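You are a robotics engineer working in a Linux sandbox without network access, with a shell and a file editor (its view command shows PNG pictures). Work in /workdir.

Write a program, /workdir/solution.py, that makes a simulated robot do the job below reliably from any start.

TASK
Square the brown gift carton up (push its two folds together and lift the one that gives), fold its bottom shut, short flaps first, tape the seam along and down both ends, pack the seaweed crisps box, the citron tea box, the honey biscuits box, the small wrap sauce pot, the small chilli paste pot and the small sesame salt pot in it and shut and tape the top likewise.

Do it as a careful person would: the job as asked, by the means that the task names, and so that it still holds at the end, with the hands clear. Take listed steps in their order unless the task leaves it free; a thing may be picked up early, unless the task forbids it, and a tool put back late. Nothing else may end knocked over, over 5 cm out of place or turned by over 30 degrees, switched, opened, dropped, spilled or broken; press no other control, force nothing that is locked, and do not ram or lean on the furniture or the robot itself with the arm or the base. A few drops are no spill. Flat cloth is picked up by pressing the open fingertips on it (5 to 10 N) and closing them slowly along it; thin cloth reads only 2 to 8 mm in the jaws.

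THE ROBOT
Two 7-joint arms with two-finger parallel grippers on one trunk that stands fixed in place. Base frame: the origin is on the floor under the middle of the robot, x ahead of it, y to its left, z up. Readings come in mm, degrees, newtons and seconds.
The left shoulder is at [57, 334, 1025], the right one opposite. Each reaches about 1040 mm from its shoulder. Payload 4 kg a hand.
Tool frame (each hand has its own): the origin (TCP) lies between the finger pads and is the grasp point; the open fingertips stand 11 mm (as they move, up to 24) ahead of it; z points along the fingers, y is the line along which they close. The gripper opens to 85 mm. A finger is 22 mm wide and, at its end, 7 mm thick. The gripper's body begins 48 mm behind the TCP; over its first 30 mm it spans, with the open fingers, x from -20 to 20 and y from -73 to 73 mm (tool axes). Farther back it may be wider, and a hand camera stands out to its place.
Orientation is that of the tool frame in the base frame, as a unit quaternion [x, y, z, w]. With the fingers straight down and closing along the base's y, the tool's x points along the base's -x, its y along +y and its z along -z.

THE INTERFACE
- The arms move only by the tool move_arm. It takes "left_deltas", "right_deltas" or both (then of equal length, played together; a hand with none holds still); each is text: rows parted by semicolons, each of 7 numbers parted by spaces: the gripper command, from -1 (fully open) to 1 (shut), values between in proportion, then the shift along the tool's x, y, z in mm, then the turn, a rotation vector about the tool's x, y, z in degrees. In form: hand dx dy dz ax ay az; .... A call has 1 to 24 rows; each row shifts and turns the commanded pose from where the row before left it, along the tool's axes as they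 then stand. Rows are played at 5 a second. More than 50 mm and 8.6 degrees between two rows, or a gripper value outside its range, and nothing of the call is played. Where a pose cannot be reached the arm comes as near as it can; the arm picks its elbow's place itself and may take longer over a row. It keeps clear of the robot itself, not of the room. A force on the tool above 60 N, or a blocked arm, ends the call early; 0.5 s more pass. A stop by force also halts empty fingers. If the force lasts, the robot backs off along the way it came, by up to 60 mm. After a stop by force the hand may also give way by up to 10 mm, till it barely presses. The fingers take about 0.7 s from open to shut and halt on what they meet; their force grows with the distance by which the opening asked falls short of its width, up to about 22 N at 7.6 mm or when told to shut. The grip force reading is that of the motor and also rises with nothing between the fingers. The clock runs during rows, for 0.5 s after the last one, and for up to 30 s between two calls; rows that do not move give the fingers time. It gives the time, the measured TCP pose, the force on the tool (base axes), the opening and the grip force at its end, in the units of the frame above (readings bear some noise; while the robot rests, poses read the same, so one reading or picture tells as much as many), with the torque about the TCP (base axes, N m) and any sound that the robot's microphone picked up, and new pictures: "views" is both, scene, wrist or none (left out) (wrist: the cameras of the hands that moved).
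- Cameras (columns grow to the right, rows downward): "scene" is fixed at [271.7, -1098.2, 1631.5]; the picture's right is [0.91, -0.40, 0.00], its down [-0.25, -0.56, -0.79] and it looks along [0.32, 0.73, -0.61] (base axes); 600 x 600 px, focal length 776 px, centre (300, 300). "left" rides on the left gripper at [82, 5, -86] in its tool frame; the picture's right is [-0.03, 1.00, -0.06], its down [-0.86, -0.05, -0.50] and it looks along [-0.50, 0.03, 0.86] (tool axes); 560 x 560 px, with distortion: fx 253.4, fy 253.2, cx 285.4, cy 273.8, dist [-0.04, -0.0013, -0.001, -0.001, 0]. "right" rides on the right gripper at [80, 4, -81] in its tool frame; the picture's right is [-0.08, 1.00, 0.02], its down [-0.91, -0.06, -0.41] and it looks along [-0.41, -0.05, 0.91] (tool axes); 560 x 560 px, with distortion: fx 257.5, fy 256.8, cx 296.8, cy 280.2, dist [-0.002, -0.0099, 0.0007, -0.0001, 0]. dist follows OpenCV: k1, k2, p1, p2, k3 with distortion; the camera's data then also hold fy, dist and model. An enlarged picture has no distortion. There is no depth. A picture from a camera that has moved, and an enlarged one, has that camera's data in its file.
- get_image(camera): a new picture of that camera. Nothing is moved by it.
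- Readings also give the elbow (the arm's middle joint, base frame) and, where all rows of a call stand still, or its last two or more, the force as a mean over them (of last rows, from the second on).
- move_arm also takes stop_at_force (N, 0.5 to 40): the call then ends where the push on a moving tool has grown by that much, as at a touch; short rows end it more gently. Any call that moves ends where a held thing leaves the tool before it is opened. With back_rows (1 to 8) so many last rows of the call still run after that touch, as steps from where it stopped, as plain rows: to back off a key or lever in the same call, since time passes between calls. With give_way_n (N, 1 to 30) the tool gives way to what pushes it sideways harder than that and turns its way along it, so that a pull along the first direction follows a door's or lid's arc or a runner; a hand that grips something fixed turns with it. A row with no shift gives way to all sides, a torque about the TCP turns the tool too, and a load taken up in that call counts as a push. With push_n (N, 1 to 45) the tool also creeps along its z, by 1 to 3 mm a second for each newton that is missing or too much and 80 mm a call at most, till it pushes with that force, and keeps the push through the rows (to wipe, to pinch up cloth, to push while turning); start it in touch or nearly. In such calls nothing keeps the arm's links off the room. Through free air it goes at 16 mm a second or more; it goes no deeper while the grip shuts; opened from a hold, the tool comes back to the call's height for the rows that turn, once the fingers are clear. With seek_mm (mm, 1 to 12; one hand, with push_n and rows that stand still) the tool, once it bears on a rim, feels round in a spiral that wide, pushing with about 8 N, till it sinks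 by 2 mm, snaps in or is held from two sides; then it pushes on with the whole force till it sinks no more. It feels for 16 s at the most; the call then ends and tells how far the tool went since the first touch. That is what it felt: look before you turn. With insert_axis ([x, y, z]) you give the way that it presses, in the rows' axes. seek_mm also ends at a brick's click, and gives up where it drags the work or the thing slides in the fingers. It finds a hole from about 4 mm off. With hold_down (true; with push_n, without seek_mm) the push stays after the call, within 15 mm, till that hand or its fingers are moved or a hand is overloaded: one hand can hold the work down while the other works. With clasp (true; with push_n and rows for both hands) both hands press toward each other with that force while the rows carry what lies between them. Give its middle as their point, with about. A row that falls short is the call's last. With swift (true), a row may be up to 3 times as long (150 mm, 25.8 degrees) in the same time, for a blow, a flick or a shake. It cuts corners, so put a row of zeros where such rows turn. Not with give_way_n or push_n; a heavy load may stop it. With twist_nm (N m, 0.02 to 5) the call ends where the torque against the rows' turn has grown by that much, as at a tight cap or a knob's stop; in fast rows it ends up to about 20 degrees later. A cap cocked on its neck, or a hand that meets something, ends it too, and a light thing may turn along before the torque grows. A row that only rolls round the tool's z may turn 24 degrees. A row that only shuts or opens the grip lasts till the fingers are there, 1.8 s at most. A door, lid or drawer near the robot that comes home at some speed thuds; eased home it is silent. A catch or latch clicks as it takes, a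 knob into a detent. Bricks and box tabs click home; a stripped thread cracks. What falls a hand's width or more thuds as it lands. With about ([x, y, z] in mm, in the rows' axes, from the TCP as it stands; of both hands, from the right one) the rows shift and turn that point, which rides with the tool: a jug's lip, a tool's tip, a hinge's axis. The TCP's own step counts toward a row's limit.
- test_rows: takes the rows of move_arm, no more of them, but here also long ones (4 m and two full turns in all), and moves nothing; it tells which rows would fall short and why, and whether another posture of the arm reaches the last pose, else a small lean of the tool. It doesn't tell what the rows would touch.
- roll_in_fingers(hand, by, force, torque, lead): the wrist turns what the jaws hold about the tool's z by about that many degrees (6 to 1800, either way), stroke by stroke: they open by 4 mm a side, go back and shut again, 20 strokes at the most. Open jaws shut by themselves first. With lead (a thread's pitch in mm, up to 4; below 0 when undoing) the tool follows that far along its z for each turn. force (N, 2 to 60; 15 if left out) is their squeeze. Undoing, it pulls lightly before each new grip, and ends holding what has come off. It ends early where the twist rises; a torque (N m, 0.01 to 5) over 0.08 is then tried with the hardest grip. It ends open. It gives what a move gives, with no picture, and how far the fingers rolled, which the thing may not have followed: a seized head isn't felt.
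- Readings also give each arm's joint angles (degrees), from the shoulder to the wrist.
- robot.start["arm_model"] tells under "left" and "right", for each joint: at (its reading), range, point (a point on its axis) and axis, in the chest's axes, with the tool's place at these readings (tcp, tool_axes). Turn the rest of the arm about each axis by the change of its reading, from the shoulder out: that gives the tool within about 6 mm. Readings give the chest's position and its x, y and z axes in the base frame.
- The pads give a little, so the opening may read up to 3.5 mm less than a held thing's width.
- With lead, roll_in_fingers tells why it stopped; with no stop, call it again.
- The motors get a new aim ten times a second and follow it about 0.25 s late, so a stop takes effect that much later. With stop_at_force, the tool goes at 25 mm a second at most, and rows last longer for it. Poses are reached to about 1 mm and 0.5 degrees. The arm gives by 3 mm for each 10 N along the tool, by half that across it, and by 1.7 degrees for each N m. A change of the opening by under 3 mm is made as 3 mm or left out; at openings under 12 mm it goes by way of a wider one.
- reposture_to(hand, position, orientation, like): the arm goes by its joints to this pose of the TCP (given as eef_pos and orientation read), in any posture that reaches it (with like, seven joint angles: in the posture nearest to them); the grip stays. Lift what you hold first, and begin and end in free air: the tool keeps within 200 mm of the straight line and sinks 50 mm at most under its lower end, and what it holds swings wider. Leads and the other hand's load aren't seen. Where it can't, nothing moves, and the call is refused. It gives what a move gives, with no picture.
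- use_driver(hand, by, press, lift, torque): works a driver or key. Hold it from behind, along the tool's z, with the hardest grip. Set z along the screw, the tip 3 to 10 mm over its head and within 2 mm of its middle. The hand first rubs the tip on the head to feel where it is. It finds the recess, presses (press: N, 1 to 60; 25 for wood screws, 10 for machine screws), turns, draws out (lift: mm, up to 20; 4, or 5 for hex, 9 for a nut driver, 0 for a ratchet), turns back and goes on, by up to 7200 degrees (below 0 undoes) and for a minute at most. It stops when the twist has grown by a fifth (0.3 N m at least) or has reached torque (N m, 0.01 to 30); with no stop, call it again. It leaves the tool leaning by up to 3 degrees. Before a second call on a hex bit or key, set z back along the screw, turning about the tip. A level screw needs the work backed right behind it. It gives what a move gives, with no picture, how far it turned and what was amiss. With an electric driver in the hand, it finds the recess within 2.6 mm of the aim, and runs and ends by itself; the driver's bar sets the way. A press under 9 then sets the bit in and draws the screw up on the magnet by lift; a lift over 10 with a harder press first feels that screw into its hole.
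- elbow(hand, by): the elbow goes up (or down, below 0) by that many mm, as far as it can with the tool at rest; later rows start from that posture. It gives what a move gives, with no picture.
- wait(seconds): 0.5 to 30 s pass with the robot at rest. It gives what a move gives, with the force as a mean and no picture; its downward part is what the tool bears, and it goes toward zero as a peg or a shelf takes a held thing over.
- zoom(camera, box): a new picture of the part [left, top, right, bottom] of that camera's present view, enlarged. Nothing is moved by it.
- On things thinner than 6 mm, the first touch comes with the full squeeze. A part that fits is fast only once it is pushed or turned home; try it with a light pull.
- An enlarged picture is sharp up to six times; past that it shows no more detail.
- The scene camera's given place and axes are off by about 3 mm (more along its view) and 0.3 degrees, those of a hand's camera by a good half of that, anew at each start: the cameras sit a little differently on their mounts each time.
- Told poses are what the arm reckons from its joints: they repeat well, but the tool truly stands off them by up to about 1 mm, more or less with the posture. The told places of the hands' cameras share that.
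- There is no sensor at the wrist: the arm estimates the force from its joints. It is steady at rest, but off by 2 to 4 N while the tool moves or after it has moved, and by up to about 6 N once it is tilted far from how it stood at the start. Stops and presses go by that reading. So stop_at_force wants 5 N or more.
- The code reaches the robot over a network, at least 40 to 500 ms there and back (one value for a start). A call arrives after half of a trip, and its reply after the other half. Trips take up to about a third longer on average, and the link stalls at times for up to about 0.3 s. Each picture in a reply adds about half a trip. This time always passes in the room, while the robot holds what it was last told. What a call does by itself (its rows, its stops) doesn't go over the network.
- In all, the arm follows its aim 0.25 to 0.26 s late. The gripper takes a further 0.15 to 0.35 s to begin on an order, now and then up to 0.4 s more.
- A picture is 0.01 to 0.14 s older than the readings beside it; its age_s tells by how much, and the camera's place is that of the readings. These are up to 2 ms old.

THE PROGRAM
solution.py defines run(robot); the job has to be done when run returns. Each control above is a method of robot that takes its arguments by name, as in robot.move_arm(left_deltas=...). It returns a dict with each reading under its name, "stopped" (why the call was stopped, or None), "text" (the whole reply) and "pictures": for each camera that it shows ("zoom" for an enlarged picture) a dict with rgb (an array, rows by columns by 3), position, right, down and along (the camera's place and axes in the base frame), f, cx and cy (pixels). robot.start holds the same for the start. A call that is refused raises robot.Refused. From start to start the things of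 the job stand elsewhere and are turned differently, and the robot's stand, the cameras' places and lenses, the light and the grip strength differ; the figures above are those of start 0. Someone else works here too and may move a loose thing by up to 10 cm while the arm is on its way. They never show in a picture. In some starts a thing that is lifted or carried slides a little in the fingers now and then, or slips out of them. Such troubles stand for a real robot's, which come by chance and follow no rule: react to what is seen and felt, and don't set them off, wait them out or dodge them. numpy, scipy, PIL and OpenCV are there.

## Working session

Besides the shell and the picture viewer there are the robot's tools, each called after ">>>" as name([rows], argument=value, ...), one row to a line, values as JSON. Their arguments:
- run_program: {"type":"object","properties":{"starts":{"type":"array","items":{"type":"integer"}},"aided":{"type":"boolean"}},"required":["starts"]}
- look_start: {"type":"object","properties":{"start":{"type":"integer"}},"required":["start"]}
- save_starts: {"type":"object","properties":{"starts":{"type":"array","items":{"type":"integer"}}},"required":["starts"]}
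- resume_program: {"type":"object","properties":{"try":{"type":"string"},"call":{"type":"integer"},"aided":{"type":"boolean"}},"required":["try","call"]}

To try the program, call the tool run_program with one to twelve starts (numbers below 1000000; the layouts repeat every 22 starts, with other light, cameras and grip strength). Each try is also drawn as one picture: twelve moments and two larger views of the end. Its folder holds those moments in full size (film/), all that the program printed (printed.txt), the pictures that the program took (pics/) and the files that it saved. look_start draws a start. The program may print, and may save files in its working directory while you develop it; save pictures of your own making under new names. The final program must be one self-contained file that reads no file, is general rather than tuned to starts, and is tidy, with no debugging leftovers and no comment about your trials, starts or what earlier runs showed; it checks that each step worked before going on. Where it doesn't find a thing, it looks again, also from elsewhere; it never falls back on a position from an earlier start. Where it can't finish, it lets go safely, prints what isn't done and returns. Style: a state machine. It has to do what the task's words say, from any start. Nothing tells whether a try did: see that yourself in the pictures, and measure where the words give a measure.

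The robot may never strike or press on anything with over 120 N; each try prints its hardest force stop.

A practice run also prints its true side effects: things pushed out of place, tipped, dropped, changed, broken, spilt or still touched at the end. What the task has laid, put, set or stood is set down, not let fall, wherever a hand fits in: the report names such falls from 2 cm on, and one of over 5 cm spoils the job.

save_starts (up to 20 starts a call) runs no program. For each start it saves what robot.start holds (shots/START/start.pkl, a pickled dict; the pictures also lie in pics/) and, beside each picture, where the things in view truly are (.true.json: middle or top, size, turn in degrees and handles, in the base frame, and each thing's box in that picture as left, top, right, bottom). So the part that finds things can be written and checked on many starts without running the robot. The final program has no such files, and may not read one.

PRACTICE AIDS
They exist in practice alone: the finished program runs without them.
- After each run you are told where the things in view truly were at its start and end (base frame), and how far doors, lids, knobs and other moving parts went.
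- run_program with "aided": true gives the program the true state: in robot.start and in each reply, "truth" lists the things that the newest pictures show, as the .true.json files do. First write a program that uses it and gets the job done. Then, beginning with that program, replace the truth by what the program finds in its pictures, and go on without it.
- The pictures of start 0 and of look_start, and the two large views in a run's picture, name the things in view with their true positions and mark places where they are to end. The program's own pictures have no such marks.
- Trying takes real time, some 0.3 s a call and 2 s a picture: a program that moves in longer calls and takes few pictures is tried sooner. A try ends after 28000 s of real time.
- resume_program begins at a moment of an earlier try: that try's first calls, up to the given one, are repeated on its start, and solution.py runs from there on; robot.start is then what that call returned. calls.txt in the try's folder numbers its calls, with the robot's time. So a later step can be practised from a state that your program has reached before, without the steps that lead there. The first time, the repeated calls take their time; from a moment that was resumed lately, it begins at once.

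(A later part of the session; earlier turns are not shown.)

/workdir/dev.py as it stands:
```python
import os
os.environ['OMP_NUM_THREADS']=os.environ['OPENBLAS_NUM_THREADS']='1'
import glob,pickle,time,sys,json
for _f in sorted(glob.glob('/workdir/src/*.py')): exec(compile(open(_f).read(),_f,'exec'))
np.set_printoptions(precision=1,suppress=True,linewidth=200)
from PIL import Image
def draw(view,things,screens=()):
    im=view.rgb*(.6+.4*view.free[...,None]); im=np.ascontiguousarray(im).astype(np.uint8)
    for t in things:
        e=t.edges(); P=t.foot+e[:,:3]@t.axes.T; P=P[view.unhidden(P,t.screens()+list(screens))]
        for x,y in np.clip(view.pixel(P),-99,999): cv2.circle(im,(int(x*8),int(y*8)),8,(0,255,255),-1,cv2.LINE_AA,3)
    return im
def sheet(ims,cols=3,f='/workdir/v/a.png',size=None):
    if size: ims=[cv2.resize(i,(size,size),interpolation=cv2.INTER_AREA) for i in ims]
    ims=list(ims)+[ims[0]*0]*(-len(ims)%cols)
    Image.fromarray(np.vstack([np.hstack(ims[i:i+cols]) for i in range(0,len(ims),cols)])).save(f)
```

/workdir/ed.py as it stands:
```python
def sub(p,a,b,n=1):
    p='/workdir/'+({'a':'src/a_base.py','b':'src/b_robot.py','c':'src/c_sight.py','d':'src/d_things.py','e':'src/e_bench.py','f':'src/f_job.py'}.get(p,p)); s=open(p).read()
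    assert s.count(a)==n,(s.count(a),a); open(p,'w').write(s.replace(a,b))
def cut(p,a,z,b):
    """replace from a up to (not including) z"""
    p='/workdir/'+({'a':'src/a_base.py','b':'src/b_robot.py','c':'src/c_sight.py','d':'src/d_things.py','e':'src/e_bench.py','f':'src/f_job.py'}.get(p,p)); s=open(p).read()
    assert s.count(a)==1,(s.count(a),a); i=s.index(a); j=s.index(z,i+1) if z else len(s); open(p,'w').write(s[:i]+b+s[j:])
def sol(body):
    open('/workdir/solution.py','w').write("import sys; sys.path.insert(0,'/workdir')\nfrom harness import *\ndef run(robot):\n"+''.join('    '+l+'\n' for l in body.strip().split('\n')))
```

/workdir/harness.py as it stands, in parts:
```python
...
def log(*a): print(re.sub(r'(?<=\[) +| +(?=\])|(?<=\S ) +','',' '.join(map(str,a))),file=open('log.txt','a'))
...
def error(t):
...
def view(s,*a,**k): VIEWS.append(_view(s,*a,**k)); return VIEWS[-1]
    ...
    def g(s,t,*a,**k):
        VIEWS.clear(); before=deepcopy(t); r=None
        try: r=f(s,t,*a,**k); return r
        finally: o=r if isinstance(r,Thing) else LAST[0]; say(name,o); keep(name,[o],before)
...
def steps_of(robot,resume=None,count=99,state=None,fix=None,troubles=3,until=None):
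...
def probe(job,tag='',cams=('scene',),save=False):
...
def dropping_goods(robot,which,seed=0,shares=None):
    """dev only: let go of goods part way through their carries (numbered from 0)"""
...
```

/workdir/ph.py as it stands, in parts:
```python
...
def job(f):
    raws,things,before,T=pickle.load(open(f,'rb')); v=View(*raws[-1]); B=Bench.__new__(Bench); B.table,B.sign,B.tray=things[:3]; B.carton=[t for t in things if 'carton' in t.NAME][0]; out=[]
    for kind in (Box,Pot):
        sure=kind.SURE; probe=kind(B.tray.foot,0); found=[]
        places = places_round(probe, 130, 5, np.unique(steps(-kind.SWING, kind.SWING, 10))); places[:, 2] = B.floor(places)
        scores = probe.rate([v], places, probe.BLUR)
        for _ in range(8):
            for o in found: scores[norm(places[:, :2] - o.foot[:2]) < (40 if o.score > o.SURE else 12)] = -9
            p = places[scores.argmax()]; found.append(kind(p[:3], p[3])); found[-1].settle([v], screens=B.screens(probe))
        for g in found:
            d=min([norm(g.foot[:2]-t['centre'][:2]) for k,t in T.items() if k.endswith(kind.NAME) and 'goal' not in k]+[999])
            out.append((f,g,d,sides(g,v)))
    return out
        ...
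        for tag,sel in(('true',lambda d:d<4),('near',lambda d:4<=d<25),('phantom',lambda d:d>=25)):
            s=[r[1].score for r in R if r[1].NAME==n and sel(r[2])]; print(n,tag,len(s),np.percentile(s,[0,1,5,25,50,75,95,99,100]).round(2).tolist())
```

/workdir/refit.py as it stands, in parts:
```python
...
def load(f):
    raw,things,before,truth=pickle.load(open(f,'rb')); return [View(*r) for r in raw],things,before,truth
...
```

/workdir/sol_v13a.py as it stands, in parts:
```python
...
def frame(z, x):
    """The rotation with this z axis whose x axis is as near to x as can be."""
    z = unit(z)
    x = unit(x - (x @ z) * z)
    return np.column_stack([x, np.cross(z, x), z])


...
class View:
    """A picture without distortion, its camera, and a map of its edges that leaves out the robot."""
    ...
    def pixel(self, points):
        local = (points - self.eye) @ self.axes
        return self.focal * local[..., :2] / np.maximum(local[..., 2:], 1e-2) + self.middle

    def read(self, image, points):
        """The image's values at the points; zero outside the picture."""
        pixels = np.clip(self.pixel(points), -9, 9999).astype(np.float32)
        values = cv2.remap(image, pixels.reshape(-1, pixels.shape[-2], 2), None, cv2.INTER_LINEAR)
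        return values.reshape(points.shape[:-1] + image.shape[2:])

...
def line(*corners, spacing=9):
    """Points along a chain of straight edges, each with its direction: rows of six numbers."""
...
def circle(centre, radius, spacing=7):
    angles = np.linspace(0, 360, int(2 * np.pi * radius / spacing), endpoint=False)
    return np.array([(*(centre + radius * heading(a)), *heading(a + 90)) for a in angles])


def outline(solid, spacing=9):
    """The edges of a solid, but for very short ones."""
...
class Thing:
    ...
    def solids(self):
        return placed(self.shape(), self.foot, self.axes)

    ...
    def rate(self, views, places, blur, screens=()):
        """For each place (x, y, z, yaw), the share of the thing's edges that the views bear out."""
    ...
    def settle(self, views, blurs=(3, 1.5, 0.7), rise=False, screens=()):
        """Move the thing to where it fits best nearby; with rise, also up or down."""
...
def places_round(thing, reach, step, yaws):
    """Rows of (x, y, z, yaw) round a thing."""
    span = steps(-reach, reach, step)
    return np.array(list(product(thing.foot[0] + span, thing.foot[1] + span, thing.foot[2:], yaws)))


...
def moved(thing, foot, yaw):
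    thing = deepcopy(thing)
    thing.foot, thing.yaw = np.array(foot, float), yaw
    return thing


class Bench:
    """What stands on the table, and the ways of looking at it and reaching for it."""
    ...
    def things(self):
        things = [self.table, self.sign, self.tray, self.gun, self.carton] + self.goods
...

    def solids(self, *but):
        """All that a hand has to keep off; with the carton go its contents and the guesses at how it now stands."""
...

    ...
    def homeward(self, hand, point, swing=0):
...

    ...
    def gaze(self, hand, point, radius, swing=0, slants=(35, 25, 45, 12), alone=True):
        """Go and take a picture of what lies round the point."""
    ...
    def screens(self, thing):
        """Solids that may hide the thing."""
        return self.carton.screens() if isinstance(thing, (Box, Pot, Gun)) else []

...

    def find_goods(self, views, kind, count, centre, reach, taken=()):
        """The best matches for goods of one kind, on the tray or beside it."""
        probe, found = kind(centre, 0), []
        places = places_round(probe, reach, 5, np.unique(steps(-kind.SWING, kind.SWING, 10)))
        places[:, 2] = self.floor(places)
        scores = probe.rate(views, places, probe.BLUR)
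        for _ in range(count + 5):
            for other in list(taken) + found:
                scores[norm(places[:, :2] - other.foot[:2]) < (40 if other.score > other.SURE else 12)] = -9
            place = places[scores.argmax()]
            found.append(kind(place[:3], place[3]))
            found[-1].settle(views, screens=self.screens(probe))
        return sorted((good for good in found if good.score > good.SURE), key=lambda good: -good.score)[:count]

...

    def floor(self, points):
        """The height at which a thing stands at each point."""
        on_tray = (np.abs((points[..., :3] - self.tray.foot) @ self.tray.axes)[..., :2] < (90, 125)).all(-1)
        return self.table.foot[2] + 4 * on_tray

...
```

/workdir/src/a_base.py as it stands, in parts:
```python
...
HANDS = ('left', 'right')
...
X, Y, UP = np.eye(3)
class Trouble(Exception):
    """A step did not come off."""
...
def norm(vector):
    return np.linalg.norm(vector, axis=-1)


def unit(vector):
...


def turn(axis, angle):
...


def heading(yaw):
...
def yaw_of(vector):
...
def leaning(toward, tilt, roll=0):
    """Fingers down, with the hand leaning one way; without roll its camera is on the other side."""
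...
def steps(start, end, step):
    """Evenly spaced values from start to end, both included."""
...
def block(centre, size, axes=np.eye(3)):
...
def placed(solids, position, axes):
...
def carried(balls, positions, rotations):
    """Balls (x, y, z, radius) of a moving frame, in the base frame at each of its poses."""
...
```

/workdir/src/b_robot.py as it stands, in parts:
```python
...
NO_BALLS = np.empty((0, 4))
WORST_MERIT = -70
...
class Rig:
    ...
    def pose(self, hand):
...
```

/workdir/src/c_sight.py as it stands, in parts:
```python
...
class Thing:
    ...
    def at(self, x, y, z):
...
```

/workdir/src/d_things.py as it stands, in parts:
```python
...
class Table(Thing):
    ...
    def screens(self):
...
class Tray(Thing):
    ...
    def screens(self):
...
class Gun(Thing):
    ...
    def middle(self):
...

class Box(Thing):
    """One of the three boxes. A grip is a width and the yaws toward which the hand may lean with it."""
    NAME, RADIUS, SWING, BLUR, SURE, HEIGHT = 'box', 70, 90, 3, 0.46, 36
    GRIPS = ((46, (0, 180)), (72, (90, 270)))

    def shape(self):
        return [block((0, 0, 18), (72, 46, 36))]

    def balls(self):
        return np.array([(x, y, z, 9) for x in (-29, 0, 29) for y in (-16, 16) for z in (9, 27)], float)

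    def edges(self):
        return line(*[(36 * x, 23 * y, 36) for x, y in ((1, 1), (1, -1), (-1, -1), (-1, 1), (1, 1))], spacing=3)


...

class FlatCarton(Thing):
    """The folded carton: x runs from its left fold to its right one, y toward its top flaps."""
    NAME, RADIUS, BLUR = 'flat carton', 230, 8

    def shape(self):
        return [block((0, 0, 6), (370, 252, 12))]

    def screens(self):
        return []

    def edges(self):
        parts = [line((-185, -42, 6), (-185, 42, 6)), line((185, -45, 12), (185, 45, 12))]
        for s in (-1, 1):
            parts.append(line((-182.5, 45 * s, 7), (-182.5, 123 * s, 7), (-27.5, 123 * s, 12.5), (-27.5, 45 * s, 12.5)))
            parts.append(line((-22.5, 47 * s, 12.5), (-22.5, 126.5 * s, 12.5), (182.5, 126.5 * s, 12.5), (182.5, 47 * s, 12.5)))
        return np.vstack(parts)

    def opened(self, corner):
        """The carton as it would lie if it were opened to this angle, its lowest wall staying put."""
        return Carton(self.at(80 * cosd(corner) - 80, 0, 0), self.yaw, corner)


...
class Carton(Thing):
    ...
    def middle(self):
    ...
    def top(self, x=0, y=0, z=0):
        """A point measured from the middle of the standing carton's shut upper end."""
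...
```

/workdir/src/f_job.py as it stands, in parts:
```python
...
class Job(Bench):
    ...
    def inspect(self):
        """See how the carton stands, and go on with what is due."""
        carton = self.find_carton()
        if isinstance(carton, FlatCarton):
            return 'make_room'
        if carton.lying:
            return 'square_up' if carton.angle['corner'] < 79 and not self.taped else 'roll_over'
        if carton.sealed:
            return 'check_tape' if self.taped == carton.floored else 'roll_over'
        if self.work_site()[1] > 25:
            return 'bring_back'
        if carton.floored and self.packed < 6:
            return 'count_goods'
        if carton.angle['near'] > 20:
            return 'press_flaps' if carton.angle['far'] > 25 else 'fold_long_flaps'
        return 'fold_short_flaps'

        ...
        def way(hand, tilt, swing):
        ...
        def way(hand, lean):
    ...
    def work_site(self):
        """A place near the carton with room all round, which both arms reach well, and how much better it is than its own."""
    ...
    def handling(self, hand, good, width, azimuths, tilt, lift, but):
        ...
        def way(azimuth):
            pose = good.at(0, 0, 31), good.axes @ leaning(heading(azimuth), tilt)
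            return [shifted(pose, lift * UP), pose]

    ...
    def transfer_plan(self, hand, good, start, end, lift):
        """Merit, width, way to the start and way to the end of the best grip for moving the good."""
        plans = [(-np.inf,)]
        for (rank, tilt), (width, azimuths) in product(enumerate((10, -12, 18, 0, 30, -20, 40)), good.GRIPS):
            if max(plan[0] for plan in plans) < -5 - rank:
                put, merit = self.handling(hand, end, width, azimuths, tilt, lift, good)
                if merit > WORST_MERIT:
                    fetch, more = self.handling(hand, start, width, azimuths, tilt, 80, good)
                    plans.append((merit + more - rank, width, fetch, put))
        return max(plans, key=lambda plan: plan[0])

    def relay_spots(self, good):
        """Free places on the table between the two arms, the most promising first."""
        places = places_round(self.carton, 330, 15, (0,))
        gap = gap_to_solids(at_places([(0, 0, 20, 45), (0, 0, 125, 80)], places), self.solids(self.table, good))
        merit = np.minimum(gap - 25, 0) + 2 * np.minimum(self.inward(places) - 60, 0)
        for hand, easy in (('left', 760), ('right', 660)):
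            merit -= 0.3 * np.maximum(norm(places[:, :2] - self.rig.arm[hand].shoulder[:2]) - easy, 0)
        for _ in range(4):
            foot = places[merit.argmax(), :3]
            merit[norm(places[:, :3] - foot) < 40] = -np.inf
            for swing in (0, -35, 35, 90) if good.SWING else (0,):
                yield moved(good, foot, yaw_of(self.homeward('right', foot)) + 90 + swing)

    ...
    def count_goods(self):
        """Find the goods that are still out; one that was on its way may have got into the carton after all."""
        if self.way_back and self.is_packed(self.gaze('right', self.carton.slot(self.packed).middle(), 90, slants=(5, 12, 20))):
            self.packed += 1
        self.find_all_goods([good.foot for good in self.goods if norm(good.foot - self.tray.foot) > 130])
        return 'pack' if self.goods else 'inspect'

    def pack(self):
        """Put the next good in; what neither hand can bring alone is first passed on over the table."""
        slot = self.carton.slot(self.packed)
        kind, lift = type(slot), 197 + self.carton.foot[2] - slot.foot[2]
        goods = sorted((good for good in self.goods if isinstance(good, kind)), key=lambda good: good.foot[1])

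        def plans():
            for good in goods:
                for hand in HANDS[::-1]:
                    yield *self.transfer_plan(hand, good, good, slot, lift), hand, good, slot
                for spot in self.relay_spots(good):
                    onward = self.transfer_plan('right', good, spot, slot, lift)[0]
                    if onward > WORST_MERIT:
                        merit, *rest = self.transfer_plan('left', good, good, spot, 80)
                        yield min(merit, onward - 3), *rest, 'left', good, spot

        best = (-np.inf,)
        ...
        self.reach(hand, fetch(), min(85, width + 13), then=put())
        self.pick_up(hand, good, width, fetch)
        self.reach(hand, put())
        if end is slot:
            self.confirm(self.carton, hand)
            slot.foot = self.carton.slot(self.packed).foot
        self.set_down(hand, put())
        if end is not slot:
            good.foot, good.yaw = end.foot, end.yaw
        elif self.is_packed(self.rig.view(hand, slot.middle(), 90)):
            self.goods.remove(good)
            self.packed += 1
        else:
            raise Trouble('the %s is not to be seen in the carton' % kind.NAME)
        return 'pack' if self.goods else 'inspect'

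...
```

>>> resume_program(try="084_start126", call=257, aided=true)

```text
start 126: the program ran to its end; ended at 824 s after 68 calls; force stops 0; side effects: gift chilli was dropped, not set down; gift wrap was dropped, not set down; picture: runs/090_start126/film.png
truly, at the start (base frame, mm): brown gift carton middle [653.0, -242.0, 745.0], turned -118.0 degrees; seaweed crisps box middle [761.0, -25.0, 765.0], turned -118.0 degrees; brown gift carton inside top [618.0, -223.0, 826.0], turned -118.0 degrees; citron tea box middle [669.0, -2.0, 765.0], turned -154.0 degrees; honey biscuits box middle [592.0, -8.0, 765.0], turned -85.0 degrees; small wrap sauce pot middle [671.0, 75.0, 765.0], turned -144.0 degrees; small chilli paste pot middle [595.0, 72.0, 765.0], turned -139.0 degrees; small sesame salt pot middle [759.0, 58.0, 765.0], turned 12.0 degrees; brown gift carton back bottom flap middle [501.0, -342.0, 754.0], turned to 0.0 degrees (shut 90.0, open 0.0); goods tray middle [681.0, 27.0, 749.0], turned 84.0 degrees; brown gift carton right bottom flap middle [493.0, -366.0, 747.0], turned to -0.0 degrees (shut 90.0, open 0.0); brown gift carton back wall middle [578.0, -383.0, 754.0], turned to 178.0 degrees (shut 90.0, open 0.0); brown gift carton front bottom flap middle [576.0, -201.0, 745.0], turned to 0.0 degrees (shut 90.0, open 0.0); brown gift carton left bottom flap middle [592.0, -181.0, 751.0], turned to 0.0 degrees (shut 90.0, open 0.0); brown gift carton right wall middle [566.0, -405.0, 747.0], turned to 2.0 degrees (shut 90.0, open 0.0); brown gift carton left wall middle [664.0, -219.0, 751.0], turned to 2.0 degrees (shut 90.0, open 0.0)
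truly, at the end (base frame, mm): brown gift carton middle [723.0, -273.0, 790.0], turned -91.0 degrees; seaweed crisps box middle [767.0, -25.0, 765.0], turned -109.0 degrees; brown gift carton inside top [641.0, -272.0, 751.0], turned -91.0 degrees; citron tea box middle [668.0, 1.0, 765.0], turned -155.0 degrees; small sesame salt pot middle [702.0, -37.0, 773.0], turned 20.0 degrees; brown gift carton right top flap middle [639.0, -382.0, 873.0], turned to -0.0 degrees (shut 90.0, open 0.0); brown gift carton back top flap middle [560.0, -276.0, 877.0], turned to 1.1 degrees (shut 90.0, open 0.0); brown gift carton right wall middle [639.0, -382.0, 790.0], turned to 87.6 degrees (shut 90.0, open 0.0); brown gift carton back wall middle [559.0, -276.0, 790.0], turned to 92.4 degrees (shut 90.0, open 0.0); red tape gun middle [677.0, -587.0, 772.0], turned 26.0 degrees; brown gift carton right bottom flap middle [638.0, -341.0, 748.0], turned to 89.9 degrees (shut 90.0, open 0.0); brown gift carton front top flap middle [723.0, -273.0, 877.0], turned to 0.1 degrees (shut 90.0, open 0.0)
truly, parts that move: brown gift carton back bottom flap turns from 90 (shut) to 0 (open) degrees: 0 at the start, 0 to 90.3 on the way, 90.2 at the end; brown gift carton right bottom flap turns from 90 (shut) to 0 (open) degrees: -0 at the start, -0 to 92.7 on the way, 89.9 at the end; brown gift carton back wall turns from 90 (shut) to 0 (open) degrees: 178 at the start, 45 to 178 on the way, 92.4 at the end; brown gift carton front bottom flap turns from 90 (shut) to 0 (open) degrees: 0 at the start, -0.2 to 90.3 on the way, 90.2 at the end; brown gift carton left bottom flap turns from 90 (shut) to 0 (open) degrees: 0 at the start, 0 to 92.4 on the way, 89.9 at the end; brown gift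 carton right wall turns from 90 (shut) to 0 (open) degrees: 2 at the start, 2 to 135 on the way, 87.6 at the end; brown gift carton left wall turns from 90 (shut) to 0 (open) degrees: 2 at the start, 2 to 91.1 on the way, 87.6 at the end; brown gift carton right top flap turns from 90 (shut) to 0 (open) degrees: -0 at the start, -0 to -0 on the way, -0 at the end
```

```bash
cd /workdir && grep -h "DROPPED" runs/089*/log.txt runs/090*/log.txt; grep -h "lost what it held" runs/0{64,65,69,73,75,84}*/log.txt | cut -c1-110
```

```text
DROPPED 253 small wrap sauce pot from [-129.7 25.1 258.9] to [-170. 24.9 28.2] tilt 88
DROPPED 270 small chilli paste pot from [-0. 0. 228.] to [1.1 -2.3 23.2] tilt 0
DROPPED 288 small sesame salt pot from [-256.2 118.2 145.6] to [-270.5 117.4 23.2] tilt 0
DROPPED 315 honey biscuits box from [-22.3 5.6 229.6] to [-68.9 -1.6 32.2] tilt 90
DROPPED 336 citron tea box from [-249.3 44. 196.3] to [-256.1 38.5 29.2] tilt 7
DROPPED 358 seaweed crisps box from [-277.2 62.9 113.] to [-334.2 68.1 41.2] tilt 90
DROPPED 275 small sesame salt pot from [-258.8 64.1 142.] to [-230. 49.8 35.6] tilt 70
DROPPED 294 small chilli paste pot from [-235.6 -27.4 196.8] to [-135.8 -12.3 19.6] tilt 180
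DROPPED 314 small wrap sauce pot from [-153.9 12. 241.7] to [-31.7 135.8 27.6] tilt 88
FAILED 538 Trouble('the right hand has lost what it held') tape:442 reach:62 approach:293 travel:334 heed:184
FAILED 519 Trouble('the right hand has lost what it held') stow_gun:502 reach:63 approach:304 travel:348 heed:
FAILED 442 Trouble('the right hand has lost what it held') tape:442 reach:63 approach:304 travel:348 heed:190
FAILED 277 Trouble('the right hand has lost what it held') tape:440 reach:63 approach:305 travel:349 heed:190
FAILED 152 Trouble('the right hand has lost what it held') tape:452 reach:63 approach:305 travel:349 heed:190
FAILED 229 Trouble('the right hand has lost what it held') take_gun:445 shift:202 go:199 move:176 heed:190
FAILED 181 Trouble('the right hand has lost what it held') tape:468 lead:457 go:199 move:176 heed:190
FAILED 259 Trouble('the left hand has lost what it held') pack:651 pick_up:672 go:199 move:176 heed:190
FAILED 175 Trouble('the right hand has lost what it held') tape:452 reach:63 approach:285 travel:357 heed:190
```

```bash
cd /workdir && grep -n "^def placed" -A3 src/a_base.py; grep -n "^def carried" -A5 src/a_base.py; grep -n "^def leaning" -A4 src/a_base.py; grep -n "^def steps" -A4 src/a_base.py; grep -n "Box\b\|Pot\b" src/*.py | grep -v "^src/d_" | cut -c1-120
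./py - <<'E'
from ed import *
cut('d','class Box(Thing):','class FlatCarton(Thing):','''class Good(Thing):
    """One of the six goods. A grip is a width and the yaws toward which the hand may lean with it.

    A lie is a turn of its body and the height of its middle; the first is upright, the others come of a fall.
    """
    BLUR, HEIGHT = 3, 36

    def __init__(self, foot, yaw, lie=0):
        super().__init__(foot, yaw)
        self.lie = lie

    def body(self):
        axes, height = self.LIES[self.lie]
        return height * UP - axes[:, 2] * self.HEIGHT / 2, axes

    def shape(self):
        return placed(self.SOLIDS, *self.body())

    def balls(self):
        return carried(self.BALLS, *self.body())

    def grasp(self, azimuth, tilt):
        origin, axes = self.body()
        return self.at(*origin + 31 * axes[:, 2]), self.axes @ axes @ leaning(heading(azimuth), tilt)

    def lettering(self, views):
        """Above zero if the views show print on what is taken for its top, below zero if they show none."""
        origin, axes = self.body()
        points = np.array([self.at(*origin + axes @ (x, y, self.HEIGHT)) for x, y in product(steps(-14, 14, 1.5), repeat=2)])
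        facing = [view for view in views if unit(view.eye - self.foot) @ self.axes @ axes[:, 2] > 0.3]
        return sum(norm(view.read(view.maps[0], points)).mean() - 0.2 for view in facing)

    def refine(self, views):
        """Of the two ends of a good that lies tipped over, the printed one is its top."""
        if self.lie and type(self)(self.foot, self.yaw + 180, self.lie).lettering(views) > self.lettering(views):
            self.yaw += 180


class Box(Good):
    NAME, RADIUS, SWING, SURE = 'box', 70, 90, 0.46
    SOLIDS = [block((0, 0, 18), (72, 46, 36))]
    BALLS = np.array(list(product((-29, 0, 29), (-16, 16), (9, 27), (9,))), float)
    GRIPS = (46, (0, 180)), (72, (90, 270))
    LIES = (np.eye(3), 18), (turn(X, 90), 23), (turn(Y, 90), 36)

    def edges(self):
        edges = outline(self.shape()[0], 3)
        return edges[edges[:, 2] > edges[:, 2].max() - 1]


class Pot(Good):
    NAME, RADIUS, SURE = 'pot', 60, 0.41
    SOLIDS = [block((0, 0, 18), (53, 14, 36), turn(UP, yaw)) for yaw in range(0, 180, 45)]
    BALLS = np.array([(*(18 * heading(yaw) + z * UP), 9) for yaw in range(0, 360, 45) for z in (9, 27)])
    GRIPS = ((54, range(0, 360, 18)),)
    LIES = (np.eye(3), 18), (turn(Y, 90), 27)

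    @property
    def SWING(self):
        return 90 * self.lie

    def edges(self):
        origin, axes = self.body()
        rims = np.vstack([circle(z * UP, 27, spacing=3) for z in (0, self.HEIGHT)])
        rims = np.hstack([origin + rims[:, :3] @ axes.T, rims[:, 3:] @ axes.T])
        return rims[rims[:, 2] > 24]


''')
sub('e',"isinstance(thing, (Box, Pot, Gun))","isinstance(thing, (Good, Gun))")
cut('e','    def find_goods(self','    def floor(self','''    def find_goods(self, views, probe, count):
        """The best matches round the probe for goods of its kind that lie as it does, outside the carton."""
        places, found = places_round(probe, 130, 5, np.unique(steps(-probe.SWING, probe.SWING, 10))), []
        places[:, 2] = self.floor(places)
        scores = probe.rate(views, places, probe.BLUR)
        scores[(np.abs((places[:, :3] - self.carton.foot) @ self.carton.axes)[:, :2] < (120, 95)).all(1)] = -9
        for _ in range(count + 5):
            for other in self.goods + found:
                scores[norm(places[:, :2] - other.foot[:2]) < (40 if other.score > other.SURE else 12)] = -9
            place = places[scores.argmax()]
            found.append(moved(probe, place[:3], place[3]))
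            found[-1].settle(views, screens=self.screens(probe))
            found[-1].refine(views)
        return [good for good in found if good.score > good.SURE]

    def find_all_goods(self, spots, fallen=False):
        """Look for the goods that are still to be packed: on the tray, round the given spots, then farther afield.

        Where one may have fallen, each place is looked at from three sides, for goods that lie in any way.
        """
        missing = {Pot: max(3 - self.packed, 0), Box: min(6 - self.packed, 3)}
        around = [self.tray.foot + (x, y, 0) for x, y in ((0, -190), (210, -190), (210, 30), (0, 190), (210, 250))]
        around += [self.carton.foot + (x, y, 0) for x, y in ((200, -40), (0, -220), (-140, 60))]
        self.goods = []
        for i, centre in enumerate([self.tray.foot, *spots, self.tray.foot, *around]):
            hand, wary = 'left' if centre[1] > -200 else 'right', fallen or i > 0
            sides, views = ((0, (20, 35, 50, 5)), (-60, (35, 25, 12)), (60, (35, 25, 12))), []
            for side in sides[:3 if wary else 1]:
                with suppress(Trouble):
                    views.append(self.gaze(hand, centre + 40 * UP, 190, *side))
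            probes = [kind(centre, 0, lie) for kind in missing if missing[kind] and views for lie in range(len(kind.LIES) if wary else 1)]
            found = [good for probe in probes for good in self.find_goods(views, probe, missing[type(probe)])]
            for good in sorted(found, key=lambda good: -good.score):
                if missing[type(good)] and all(norm(good.foot - other.foot) > 38 for other in self.goods):
                    missing[type(good)] -= 1
                    self.goods.append(good)
            if not any(missing.values()):
                return
        raise Trouble('not all goods are to be found')

''')
sub('f',"            pose = good.at(0, 0, 31), good.axes @ leaning(heading(azimuth), tilt)\n","            pose = good.grasp(azimuth, tilt)\n")
sub('f','''        plans = [(-np.inf,)]
        for (rank, tilt), (width, azimuths) in product(enumerate((10, -12, 18, 0, 30, -20, 40)), good.GRIPS):''','''        plans, tilts = [(-np.inf,)], (55, -35, 65, -42, 48) if start.lie else (10, -12, 18, 0, 30, -20, 40)
        for (rank, tilt), (width, azimuths) in product(enumerate(tilts), good.GRIPS):''')
sub('f',"""            for swing in (0, -35, 35, 90) if good.SWING else (0,):
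                yield moved(good, foot, yaw_of(self.homeward('right', foot)) + 90 + swing)""","""            for swing in (0, -35, 35, 90) if isinstance(good, Box) else (0,):
                yield type(good)(foot, yaw_of(self.homeward('right', foot)) + 90 + swing)""")
sub('f',"norm(good.foot - self.tray.foot) > 130])","norm(good.foot - self.tray.foot) > 130], bool(self.way_back))")
sub('f','''"""Put the next good in; what neither hand can bring alone is first passed on over the table."""''','''"""Put the next good in; what lies tipped over, or what neither hand can bring alone, is first stood on the table."""''')
sub('f','''                    if onward > WORST_MERIT:
                        merit, *rest = self.transfer_plan('left', good, good, spot, 80)
                        yield min(merit, onward - 3), *rest, 'left', good, spot
''','''                    for hand in () if onward < WORST_MERIT else HANDS if good.lie else ('left',):
                        merit, *rest = self.transfer_plan(hand, good, good, spot, 80)
                        yield min(merit, onward - 3), *rest, hand, good, spot
''')
sub('f',"good.foot, good.yaw = end.foot, end.yaw","self.goods[self.goods.index(good)] = end")
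E
cat >> harness.py <<'E'
Good.lie=0
_fa=Bench.find_all_goods; _fg=Bench.find_goods
def fg(s,views,probe,count):
    if len(views)>1 and not probe.lie: pickle.dump(([v.raw for v in views],s.things(),probe,dict(TRUTH)),open('w_%03d.pkl'%N[0],'wb'))
    return _fg(s,views,probe,count)
def fa(s,*a):
    try: return _fa(s,*a)
    finally:
        if a[1:] and a[1]: log('  ',N[0],'goods',*['%s%d %.2f %s;'%(g.NAME,g.lie,g.score,error(g)) for g in s.goods])
Bench.find_goods=fg; Bench.find_all_goods=fa
E
echo "Good.lie=0" >> dev.py
./py - <<'E'
from ed import *
sol('''
dropping_goods(robot,(0,5,9),shares=(.45,.3,.35))
steps_of(robot,resume=('084_start121',235),troubles=9,until='fold_short_flaps')
''')
E
```

```text
81:def placed(solids, position, axes):
82-    return [Solid(position + axes @ s.centre, axes @ s.axes, s.half) for s in solids]
83-
84-
85:def carried(balls, positions, rotations):
86-    """Balls (x, y, z, radius) of a moving frame, in the base frame at each of its poses."""
87-    centres = balls[:, :3] @ np.swapaxes(rotations, -1, -2) + np.asarray(positions)[..., None, :]
88-    return np.concatenate([centres, np.broadcast_to(balls[:, 3:], centres.shape[:-1] + (1,))], -1)
89-
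90-
67:def leaning(toward, tilt, roll=0):
68-    """Fingers down, with the hand leaning one way; without roll its camera is on the other side."""
69-    return frame(-UP * cosd(tilt) - toward * sind(tilt), UP * sind(tilt) - toward * cosd(tilt)) @ turn(UP, roll)
70-
71-
72:def steps(start, end, step):
73-    """Evenly spaced values from start to end, both included."""
74-    return np.linspace(start, end, 1 + max(1, int(np.ceil(abs(end - start) / step))))
75-
76-
src/e_bench.py:100:        return self.carton.screens() if isinstance(thing, (Box, Pot, Gun)) else []
src/e_bench.py:178:        wanted = {Pot: max(3 - self.packed, 0), Box: min(6 - self.packed, 3)}
src/e_bench.py:199:        if not (rig.nip(hand, width) if isinstance(thing, Box) else rig.squeeze(hand, width, 7 if isi
```

>>> resume_program(try="084_start121", call=235, aided=true)

```text
start 121: the program ran to its end; ended at 2434 s after 519 calls; force stops 0; side effects: gift wrap was dropped, not set down; picture: runs/091_start121/film.png
truly, at the start (base frame, mm): brown gift carton middle [685.0, -283.0, 745.0], turned -112.0 degrees; seaweed crisps box middle [799.0, 54.0, 765.0], turned 89.0 degrees; brown gift carton inside top [649.0, -269.0, 827.0], turned -112.0 degrees; citron tea box middle [715.0, 46.0, 765.0], turned -54.0 degrees; honey biscuits box middle [622.0, 28.0, 765.0], turned 100.0 degrees; small wrap sauce pot middle [713.0, -57.0, 765.0], turned -65.0 degrees; small chilli paste pot middle [641.0, -47.0, 765.0], turned 47.0 degrees; small sesame salt pot middle [797.0, -29.0, 765.0], turned -39.0 degrees; goods tray middle [718.0, 3.0, 749.0], turned -85.0 degrees; brown gift carton back bottom flap middle [546.0, -400.0, 755.0], turned to 0.0 degrees (shut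 90.0, open 0.0); brown gift carton front bottom flap middle [605.0, -251.0, 745.0], turned to 0.0 degrees (shut 90.0, open 0.0); brown gift carton left bottom flap middle [618.0, -230.0, 752.0], turned to 0.0 degrees (shut 90.0, open 0.0); brown gift carton right bottom flap middle [540.0, -425.0, 748.0], turned to -0.0 degrees (shut 90.0, open 0.0); brown gift carton back wall middle [626.0, -432.0, 755.0], turned to 178.0 degrees (shut 90.0, open 0.0); brown gift carton left wall middle [695.0, -260.0, 752.0], turned to 2.0 degrees (shut 90.0, open 0.0); brown gift carton right wall middle [617.0, -455.0, 748.0], turned to 2.0 degrees (shut 90.0, open 0.0)
truly, at the end (base frame, mm): brown gift carton middle [742.0, -262.0, 791.0], turned -88.0 degrees; seaweed crisps box middle [799.0, 54.0, 765.0], turned 89.0 degrees; brown gift carton inside top [661.0, -265.0, 751.0], turned -88.0 degrees; citron tea box middle [715.0, 46.0, 765.0], turned -54.0 degrees; honey biscuits box middle [622.0, 28.0, 765.0], turned 100.0 degrees; small wrap sauce pot middle [617.0, -142.0, 770.0], turned 1.0 degrees; small chilli paste pot middle [641.0, -47.0, 765.0], turned 47.0 degrees; small sesame salt pot middle [797.0, -29.0, 765.0], turned -39.0 degrees; brown gift carton left top flap middle [657.0, -161.0, 873.0], turned to -0.0 degrees (shut 90.0, open 0.0); brown gift carton back top flap middle [580.0, -273.0, 877.0], turned to 0.9 degrees (shut 90.0, open 0.0); brown gift carton right top flap middle [664.0, -374.0, 873.0], turned to 0.0 degrees (shut 90.0, open 0.0); brown gift carton left wall middle [657.0, -161.0, 791.0], turned to 87.6 degrees (shut 90.0, open 0.0); brown gift carton back wall middle [579.0, -273.0, 791.0], turned to 92.4 degrees (shut 90.0, open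 0.0); brown gift carton right wall middle [664.0, -374.0, 791.0], turned to 87.6 degrees (shut 90.0, open 0.0); brown gift carton front top flap middle [742.0, -262.0, 877.0], turned to 0.4 degrees (shut 90.0, open 0.0); brown gift carton left bottom flap middle [660.0, -201.0, 749.0], turned to 89.9 degrees (shut 90.0, open 0.0)
truly, parts that move: brown gift carton back bottom flap turns from 90 (shut) to 0 (open) degrees: 0 at the start, 0 to 90.2 on the way, 90.2 at the end; brown gift carton front bottom flap turns from 90 (shut) to 0 (open) degrees: 0 at the start, 0 to 90.2 on the way, 90.2 at the end; brown gift carton left bottom flap turns from 90 (shut) to 0 (open) degrees: 0 at the start, 0 to 89.9 on the way, 89.9 at the end; brown gift carton right bottom flap turns from 90 (shut) to 0 (open) degrees: -0 at the start, -0 to 89.9 on the way, 89.9 at the end; brown gift carton back wall turns from 90 (shut) to 0 (open) degrees: 178 at the start, 92.4 to 178 on the way, 92.4 at the end; brown gift carton left wall turns from 90 (shut) to 0 (open) degrees: 2 at the start, 2 to 87.7 on the way, 87.6 at the end; brown gift carton right wall turns from 90 (shut) to 0 (open) degrees: 2 at the start, 2 to 87.6 on the way, 87.6 at the end; brown gift carton back top flap turns from 90 (shut) to 0 (open) degrees: 0.9 at the start, 0.9 to 0.9 on the way, 0.9 at the end
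```

```bash
cd /workdir && grep -v "confirm carton\|locate carton\|INSPECT\|REFUSED" runs/091*/log.txt | cut -c1-210 | head -60
```

```text
235 PACK t=662 real=1
   240 confirm pot [711.8 -59.2 745.8] 47.6 s=0.75 err [-1.2 -2.2 -1.2] -67
   249 pack:653 heard: thud
DROPPED 253 small wrap sauce pot from [-160.6 36.6 223.2] to [-118.9 -7.9 28.2] tilt 88
FAILED 253 Trouble('dropped') pack:653 reach:63 approach:291 travel:156
253 !PACK t=709 real=52
260 BRING_BACK t=730 real=72
279 COUNT_GOODS t=777 real=128
   282 packed False pot [655.6 -273.1 745.3] -10.2 s=0.16 err [38.6 -131.1 14.3] -11
   375 goods pot0 0.60 err [-1.3 1.1 -1.2] 65; box0 0.49 err [-1.3 2.1 -1.2] -0; box0 0.48 err [-1. 1.4 -1.2] 0; pot0 0.48 err [-3. -0.5 -1.2] 85; box0 0.51 err [-1.3 1.1 -1.2] 0;
FAILED 375 Trouble('not all goods are to be found') count_goods:624 fa:165 find_all_goods:200
375 !COUNT_GOODS t=1123 real=495
379 COUNT_GOODS t=1134 real=507
   382 packed False pot [655.9 -273.3 745.3] 3.9 s=0.16 err [38.9 -131.3 14.3] 3
   387 STRAY 6 right count_goods:624 [-44. 7. -12. 94. -7. 67. 34.] [-39. 6. -6. 94. -8. 67. 36.]
   470 goods pot0 0.61 err [-1.3 0.9 -1.2] 53; box0 0.50 err [-1. 1.9 -1.2] -0; box0 0.50 err [-1.1 1.4 -1.2] 0; pot0 0.48 err [-3. -0.5 -1.2] 89; box0 0.52 err [-1.3 1.4 -1.2] 0;
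FAILED 470 Trouble('not all goods are to be found') count_goods:624 fa:165 find_all_goods:200
470 !COUNT_GOODS t=1448 real=830
474 COUNT_GOODS t=1460 real=841
   477 packed False pot [656.9 -273.1 745.3] 4.2 s=0.16 err [39.9 -131.1 14.3] 3
   561 goods pot0 0.60 err [-1.5 0.7 -1.2] 63; box0 0.49 err [-1.3 2.1 -1.2] -0; box0 0.49 err [-2. 0.9 -1.2] 0; pot0 0.47 err [-3.5 -0.7 -1.2] 78; box0 0.52 err [-1. 1.4 -1.2] -0;
FAILED 561 Trouble('not all goods are to be found') count_goods:624 fa:165 find_all_goods:200
561 !COUNT_GOODS t=1768 real=1107
565 COUNT_GOODS t=1779 real=1116
   568 packed False pot [655.5 -273.3 745.3] 2.6 s=0.17 err [38.5 -131.3 14.3] 2
   654 goods pot0 0.60 err [-1.5 0.7 -1.2] 74; box0 0.49 err [-1. 1.9 -1.2] 0; box0 0.49 err [-2. 0.9 -1.2] 0; pot0 0.48 err [-3.2 -0.7 -1.2] -85; box0 0.50 err [-1.3 1.4 -1.2] -0;
FAILED 654 Trouble('not all goods are to be found') count_goods:624 fa:165 find_all_goods:200
654 !COUNT_GOODS t=2096 real=1367
658 COUNT_GOODS t=2108 real=1376
   661 packed False pot [655.5 -273.4 745.3] -3.9 s=0.17 err [38.5 -131.4 14.3] -5
   666 STRAY 6 right count_goods:624 [-44. 7. -12. 94. -7. 67. 34.] [-39. 6. -6. 94. -8. 67. 36.]
   749 goods pot0 0.61 err [-1.5 0.4 -1.2] 78; box0 0.51 err [-1.8 0.9 -1.2] 0; box0 0.51 err [-1. 1.9 -1.2] 0; pot0 0.49 err [-3.2 -0.7 -1.2] 86; box0 0.52 err [-1. 0.9 -1.2] 0;
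FAILED 749 Trouble('not all goods are to be found') count_goods:624 fa:165 find_all_goods:200
749 !COUNT_GOODS t=2422 real=1623
753 COUNT_GOODS t=2433 real=1632
753 COUNT_GOODS t=2433 real=1632
```

```bash
cd /workdir && sed -n 238,262p src/f_job.py; cat > pw.py <<'E'
# true and phantom matches of goods in three views
from dev import *
def job(f):
    raws,things,probe,T=pickle.load(open(f,'rb')); V=[View(*r) for r in raws]; B=Bench.__new__(Bench); B.table,B.sign,B.tray=things[:3]; B.carton=[t for t in things if 'carton' in t.NAME][0]; out=[]; B.goods=[]
    for kind in (Box,Pot):
        kind.SURE=0.2
        for lie in range(len(kind.LIES)):
            for g in B.find_goods(V,kind(probe.foot,0,lie),0):
                t=min([t for k,t in T.items() if k[-3:] in('box','pot') and 'goal' not in k],key=lambda t:norm(g.foot[:2]-t['centre'][:2])); d=norm(g.middle()-t['centre'])
                ok=t['name'][-3:]==g.NAME and d<7 and (t.get('tilt',0)>45)==(lie>0)
                out.append((f[5:],g,'true' if ok else 'on %s%d'%(t['name'][-3:],t.get('tilt',0)>45) if d<40 else 'phantom',d,g.lettering(V),type(g)(g.foot,g.yaw+180,lie).lettering(V)))
    return out
if __name__=='__main__':
    from multiprocessing import Pool
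    R=sum(Pool(2).map(job,sys.argv[1:]),[]); pickle.dump(R,open('/tmp/pw.pkl','wb'))
    for key in sorted({(r[1].NAME,r[1].lie) for r in R}):
        print(*key,*['%s: %s'%(tag,np.sort([r[1].score for r in R if (r[1].NAME,r[1].lie,r[2])==(*key,tag)])[-(12 if tag=='true' else 2):].round(2).tolist()) for tag in sorted({r[2] for r in R if (r[1].NAME,r[1].lie)==key})])
    for r in R:
        if r[2]=='true' and r[1].lie: print(r[0],r[1].NAME,r[1].lie,'%.2f d=%.1f letters %.2f %.2f'%(r[1].score,*r[3:]))
E
ls runs/091*/w_* | head -12 | tr '\n' ' '; time ./py pw.py $(ls runs/091*/w_* | head -11); ./py - <<'E'
from dev import *
fs=sorted(glob.glob('runs/091*/w_*'))
sheet([r[0]['rgb'] for f in (fs[0],fs[3]) for r in pickle.load(open(f,'rb'))[0]],3,size=400)
E
```

```text
    def work_site(self):
        """A place near the carton with room all round, which both arms reach well, and how much better it is than its own."""
        here = np.append(self.carton.foot, self.carton.yaw)
        places = np.vstack([places_round(self.carton, 130, 10, steps(-90, -70, 5)), here])
        hands = [(172 * s, y, 62, 36) for s in (-1, 1) for y in (-50, 0, 40)] + [(195 * s, -50, 25, 8) for s in (-1, 1)]
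        body = [(x, y, z, 10) for x in steps(-108, 108, 54) for y, z in ((-126, 10), (0, 10), (126, 10), (160, 130))]
        solids = self.solids(self.carton, self.table, self.gun) + (self.gun_home or self.gun).solids()
        merit = 1.5 * np.minimum(gap_to_solids(at_places(hands + body, places), solids) - 18, 0)
        merit += 2 * np.minimum(self.inward(at_places([(-108, -84, 0, 0), (108, -84, 0, 0)], places)).min(1) - 35, 0)
        merit -= 0.4 * self.strain('left', [(-390, 17, 230), (-300, 0, 420), (-100, -200, 430)], places)
        merit -= 0.4 * self.strain('right', [(370, 30, 300), (-400, -280, 220), (-80, 0, 520), (0, -280, 410)], places)
        merit -= norm((places - here) * (0.02, 0.02, 0, 0.05)) + 2 * np.maximum(np.abs(places[:, 3] + 80) - 10, 0)
        best = merit[:-1].argmax()
        return places[best], merit[best] - merit[-1]

    def roll_over(self):
        """Give the carton a quarter turn, the side toward the robot going up."""
        carton, site = self.carton, self.work_site()[0]
        corner = carton.angle['corner'] if carton.lying else 180 - carton.angle['corner']
        return self.carry(Carton(site[:3], site[3], corner, not carton.lying, self.taped > 0), 90, 22)

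    def bring_back(self):
        """Move a carton that has been pushed away to where it can be worked on."""
        site = self.work_site()[0]
        return self.carry(moved(self.carton, site[:3], site[3]), 0, 9)
runs/091_start121/w_290.pkl runs/091_start121/w_298.pkl runs/091_start121/w_307.pkl runs/091_start121/w_315.pkl runs/091_start121/w_323.pkl runs/091_start121/w_330.pkl runs/091_start121/w_337.pkl runs/091_start121/w_347.pkl runs/091_start121/w_357.pkl runs/091_start121/w_367.pkl runs/091_start121/w_375.pkl runs/091_start121/w_392.pkl box 0 on box0: [0.33, 0.34] on pot0: [0.29, 0.29] phantom: [0.25, 0.29] true: [0.45, 0.45, 0.48, 0.48, 0.49, 0.49, 0.5, 0.51]
box 1 on box0: [0.29, 0.34] on pot0: [0.24] on pot1: [0.21, 0.21] phantom: [0.28, 0.37]
box 2 on box0: [0.23, 0.23] on pot1: [0.21] phantom: [0.24, 0.29]
pot 0 on box0: [0.23] on pot0: [0.24] on pot1: [0.21, 0.23] phantom: [0.24, 0.25] true: [0.48, 0.48, 0.52, 0.56, 0.6, 0.6, 0.6, 0.67]
pot 1 on box0: [0.28, 0.33] on pot0: [0.21] phantom: [0.33, 0.36] true: [0.33, 0.37]
091_start121/w_298.pkl pot 1 0.33 d=5.6 letters 0.00 -0.08
091_start121/w_315.pkl pot 1 0.37 d=5.2 letters 0.00 -0.07
real	1m1.195s
user	1m32.945s
sys	0m7.336s
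```

View /workdir/v/a.png

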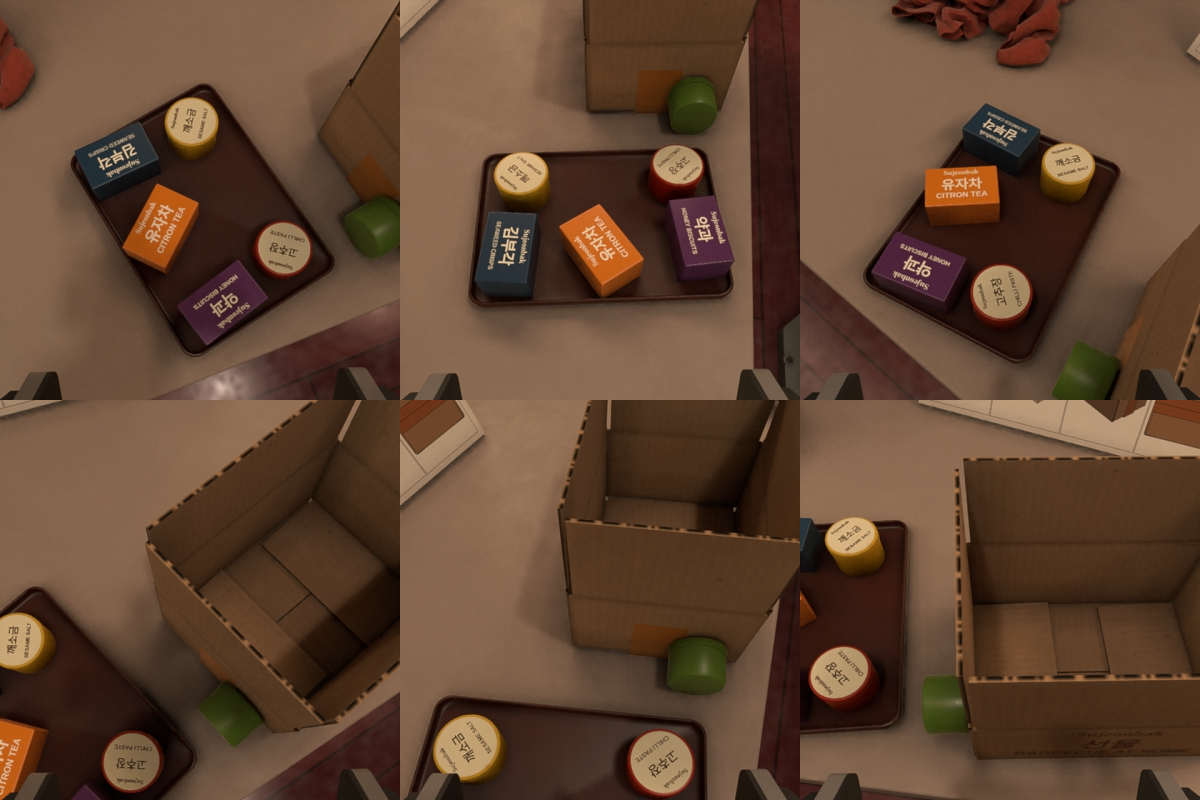

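```bash
cd /workdir && ./py - <<'E'
from ed import *
sub('d',"rims = np.vstack([circle(z * UP, 27, spacing=3) for z in (0, self.HEIGHT)])","rims = np.vstack([circle(z * UP, radius, spacing=3) for z, radius in ((0, 25), (self.HEIGHT, 27))])")
sub('d','''    def lettering(self, views):''','''    def stands_out(self, views):
        """The share of its outline across which the hue changes."""
        points = np.vstack([outline(solid, 6)[:, :3] for solid in self.solids()])
        changes = [0]
        for view in views:
            outward = np.array([heading(yaw) for yaw in range(0, 360, 10)]) @ frame(view.eye - self.middle(), X).T
            hull = points[cv2.convexHull(view.pixel(points).astype(np.float32), returnPoints=False)[:, 0]]
            rim = line(*hull, hull[0], spacing=4)[:, :3]
            rim = rim[view.read(view.free, rim) > 0.9]
            if len(rim):
                inside, outside = np.log(view.read(view.rgb, rim + np.multiply.outer((-0.15, 0.15), rim - self.middle())) + 10)
                changes += list((inside - outside).std(1) > 0.1)
        return np.mean(changes)

    def lettering(self, views):''')
sub('d',"""            outward = np.array([heading(yaw) for yaw in range(0, 360, 10)]) @ frame(view.eye - self.middle(), X).T
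""","")
sub('f','''        if self.work_site()[1] > 25:
            return 'bring_back'
        if carton.floored and self.packed < 6:
            return 'count_goods'
''','''        if carton.floored and self.packed < 6:
            return 'count_goods'
        if self.work_site()[1] > 25:
            return 'bring_back'
''')
sub('f','''bool(self.way_back))
        return 'pack' if self.goods else 'inspect'
''','''bool(self.way_back))
        if not self.goods:
            return 'inspect'
        return 'bring_back' if self.work_site()[1] > 25 else 'pack'
''')
sub('pw.py',"g.yaw+180,lie).lettering(V)))","g.yaw+180,lie).lettering(V),g.stands_out(V)))")
sub('pw.py',"np.sort([r[1].score for r in R if (r[1].NAME,r[1].lie,r[2])==(*key,tag)])[-(12 if tag=='true' else 2):].round(2).tolist()","' '.join('%.2f/%.1f'%x for x in sorted([(r[1].score,r[6]) for r in R if (r[1].NAME,r[1].lie,r[2])==(*key,tag)],key=lambda x:(x[0]+.3*x[1])*(1 if tag=='true' else -1))[:(6 if tag=='true' else 2)])")
sub('pw.py',"letters %.2f %.2f'","letters %.2f %.2f out %.2f'")
sub('ph.py',"sides(g,v)))","g.stands_out([v])))")
sub('ph.py',"s=[r[1].score for r in R","s=[r[1].score+.3*(r[3]-.5) for r in R")
E
cat >> harness.py <<'E'
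def sync(job,robot,n):
    rig=job.rig; rig.reading.update(robot.start); N[0]=n; job.held={}
    for h in HANDS: rig.aim[h]=rig.pose(h); rig.opening[h]=rig.width(h); rig.load[h]=NO_BALLS
E
./py ph.py; ./py pw.py $(ls runs/091*/w_* | head -11); tail -1 runs/089*/calls.txt runs/090*/calls.txt 2>/dev/null || tail -n1 runs/089*/calls.txt runs/090*/calls.txt
```

```text
box 0 on box0: 0.34/0.8 0.33/0.7 on pot0: 0.28/0.6 0.28/0.6 phantom: 0.29/0.2 0.24/0.4 true: 0.45/0.9 0.45/0.9 0.48/1.0 0.49/1.0 0.48/1.0 0.49/1.0
box 1 on box0: 0.29/0.9 0.28/0.9 on pot0: 0.24/0.5 on pot1: 0.21/0.5 0.21/0.5 phantom: 0.37/0.2 0.28/0.1
box 2 on box0: 0.23/0.8 0.21/0.7 on pot1: 0.21/0.6 phantom: 0.29/0.0 0.24/0.2
pot 0 on box0: 0.23/0.7 on pot0: 0.24/0.5 on pot1: 0.23/0.6 0.21/0.5 phantom: 0.25/0.1 0.24/0.0 true: 0.48/0.7 0.48/0.7 0.52/0.8 0.56/0.8 0.60/0.8 0.60/0.8
pot 1 on box0: 0.34/0.5 0.26/0.7 on pot0: 0.21/0.2 phantom: 0.36/0.3 0.34/0.1 true: 0.42/0.8 0.43/0.8
091_start121/w_298.pkl pot 1 0.42 d=3.8 letters 0.00 -0.09 out 0.77
091_start121/w_315.pkl pot 1 0.43 d=3.7 letters 0.00 -0.08 out 0.84
==> runs/089_start121/calls.txt <==
361 911.7 s reposture_to

==> runs/090_start126/calls.txt <==
325 823.8 s reposture_tomultiprocessing.pool.RemoteTraceback: 
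"""
Traceback (most recent call last):
  File "/workdir/ph.py", line 10, in job
    places = places_round(probe, 130, 5, np.unique(steps(-kind.SWING, kind.SWING, 10))); places[:, 2] = B.floor(places)
                                                         ^^^^^^^^^^^
TypeError: bad operand type for unary -: 'property'
"""

The above exception was the direct cause of the following exception:

Traceback (most recent call last):
  File "/workdir/ph.py", line 22, in <module>
    R=sum(Pool(2).map(job,fs),[]); pickle.dump(R,open('/tmp/ph.pkl','wb'))
          ~~~~~~~~~~~^^^^^^^^
TypeError: bad operand type for unary -: 'property'
```

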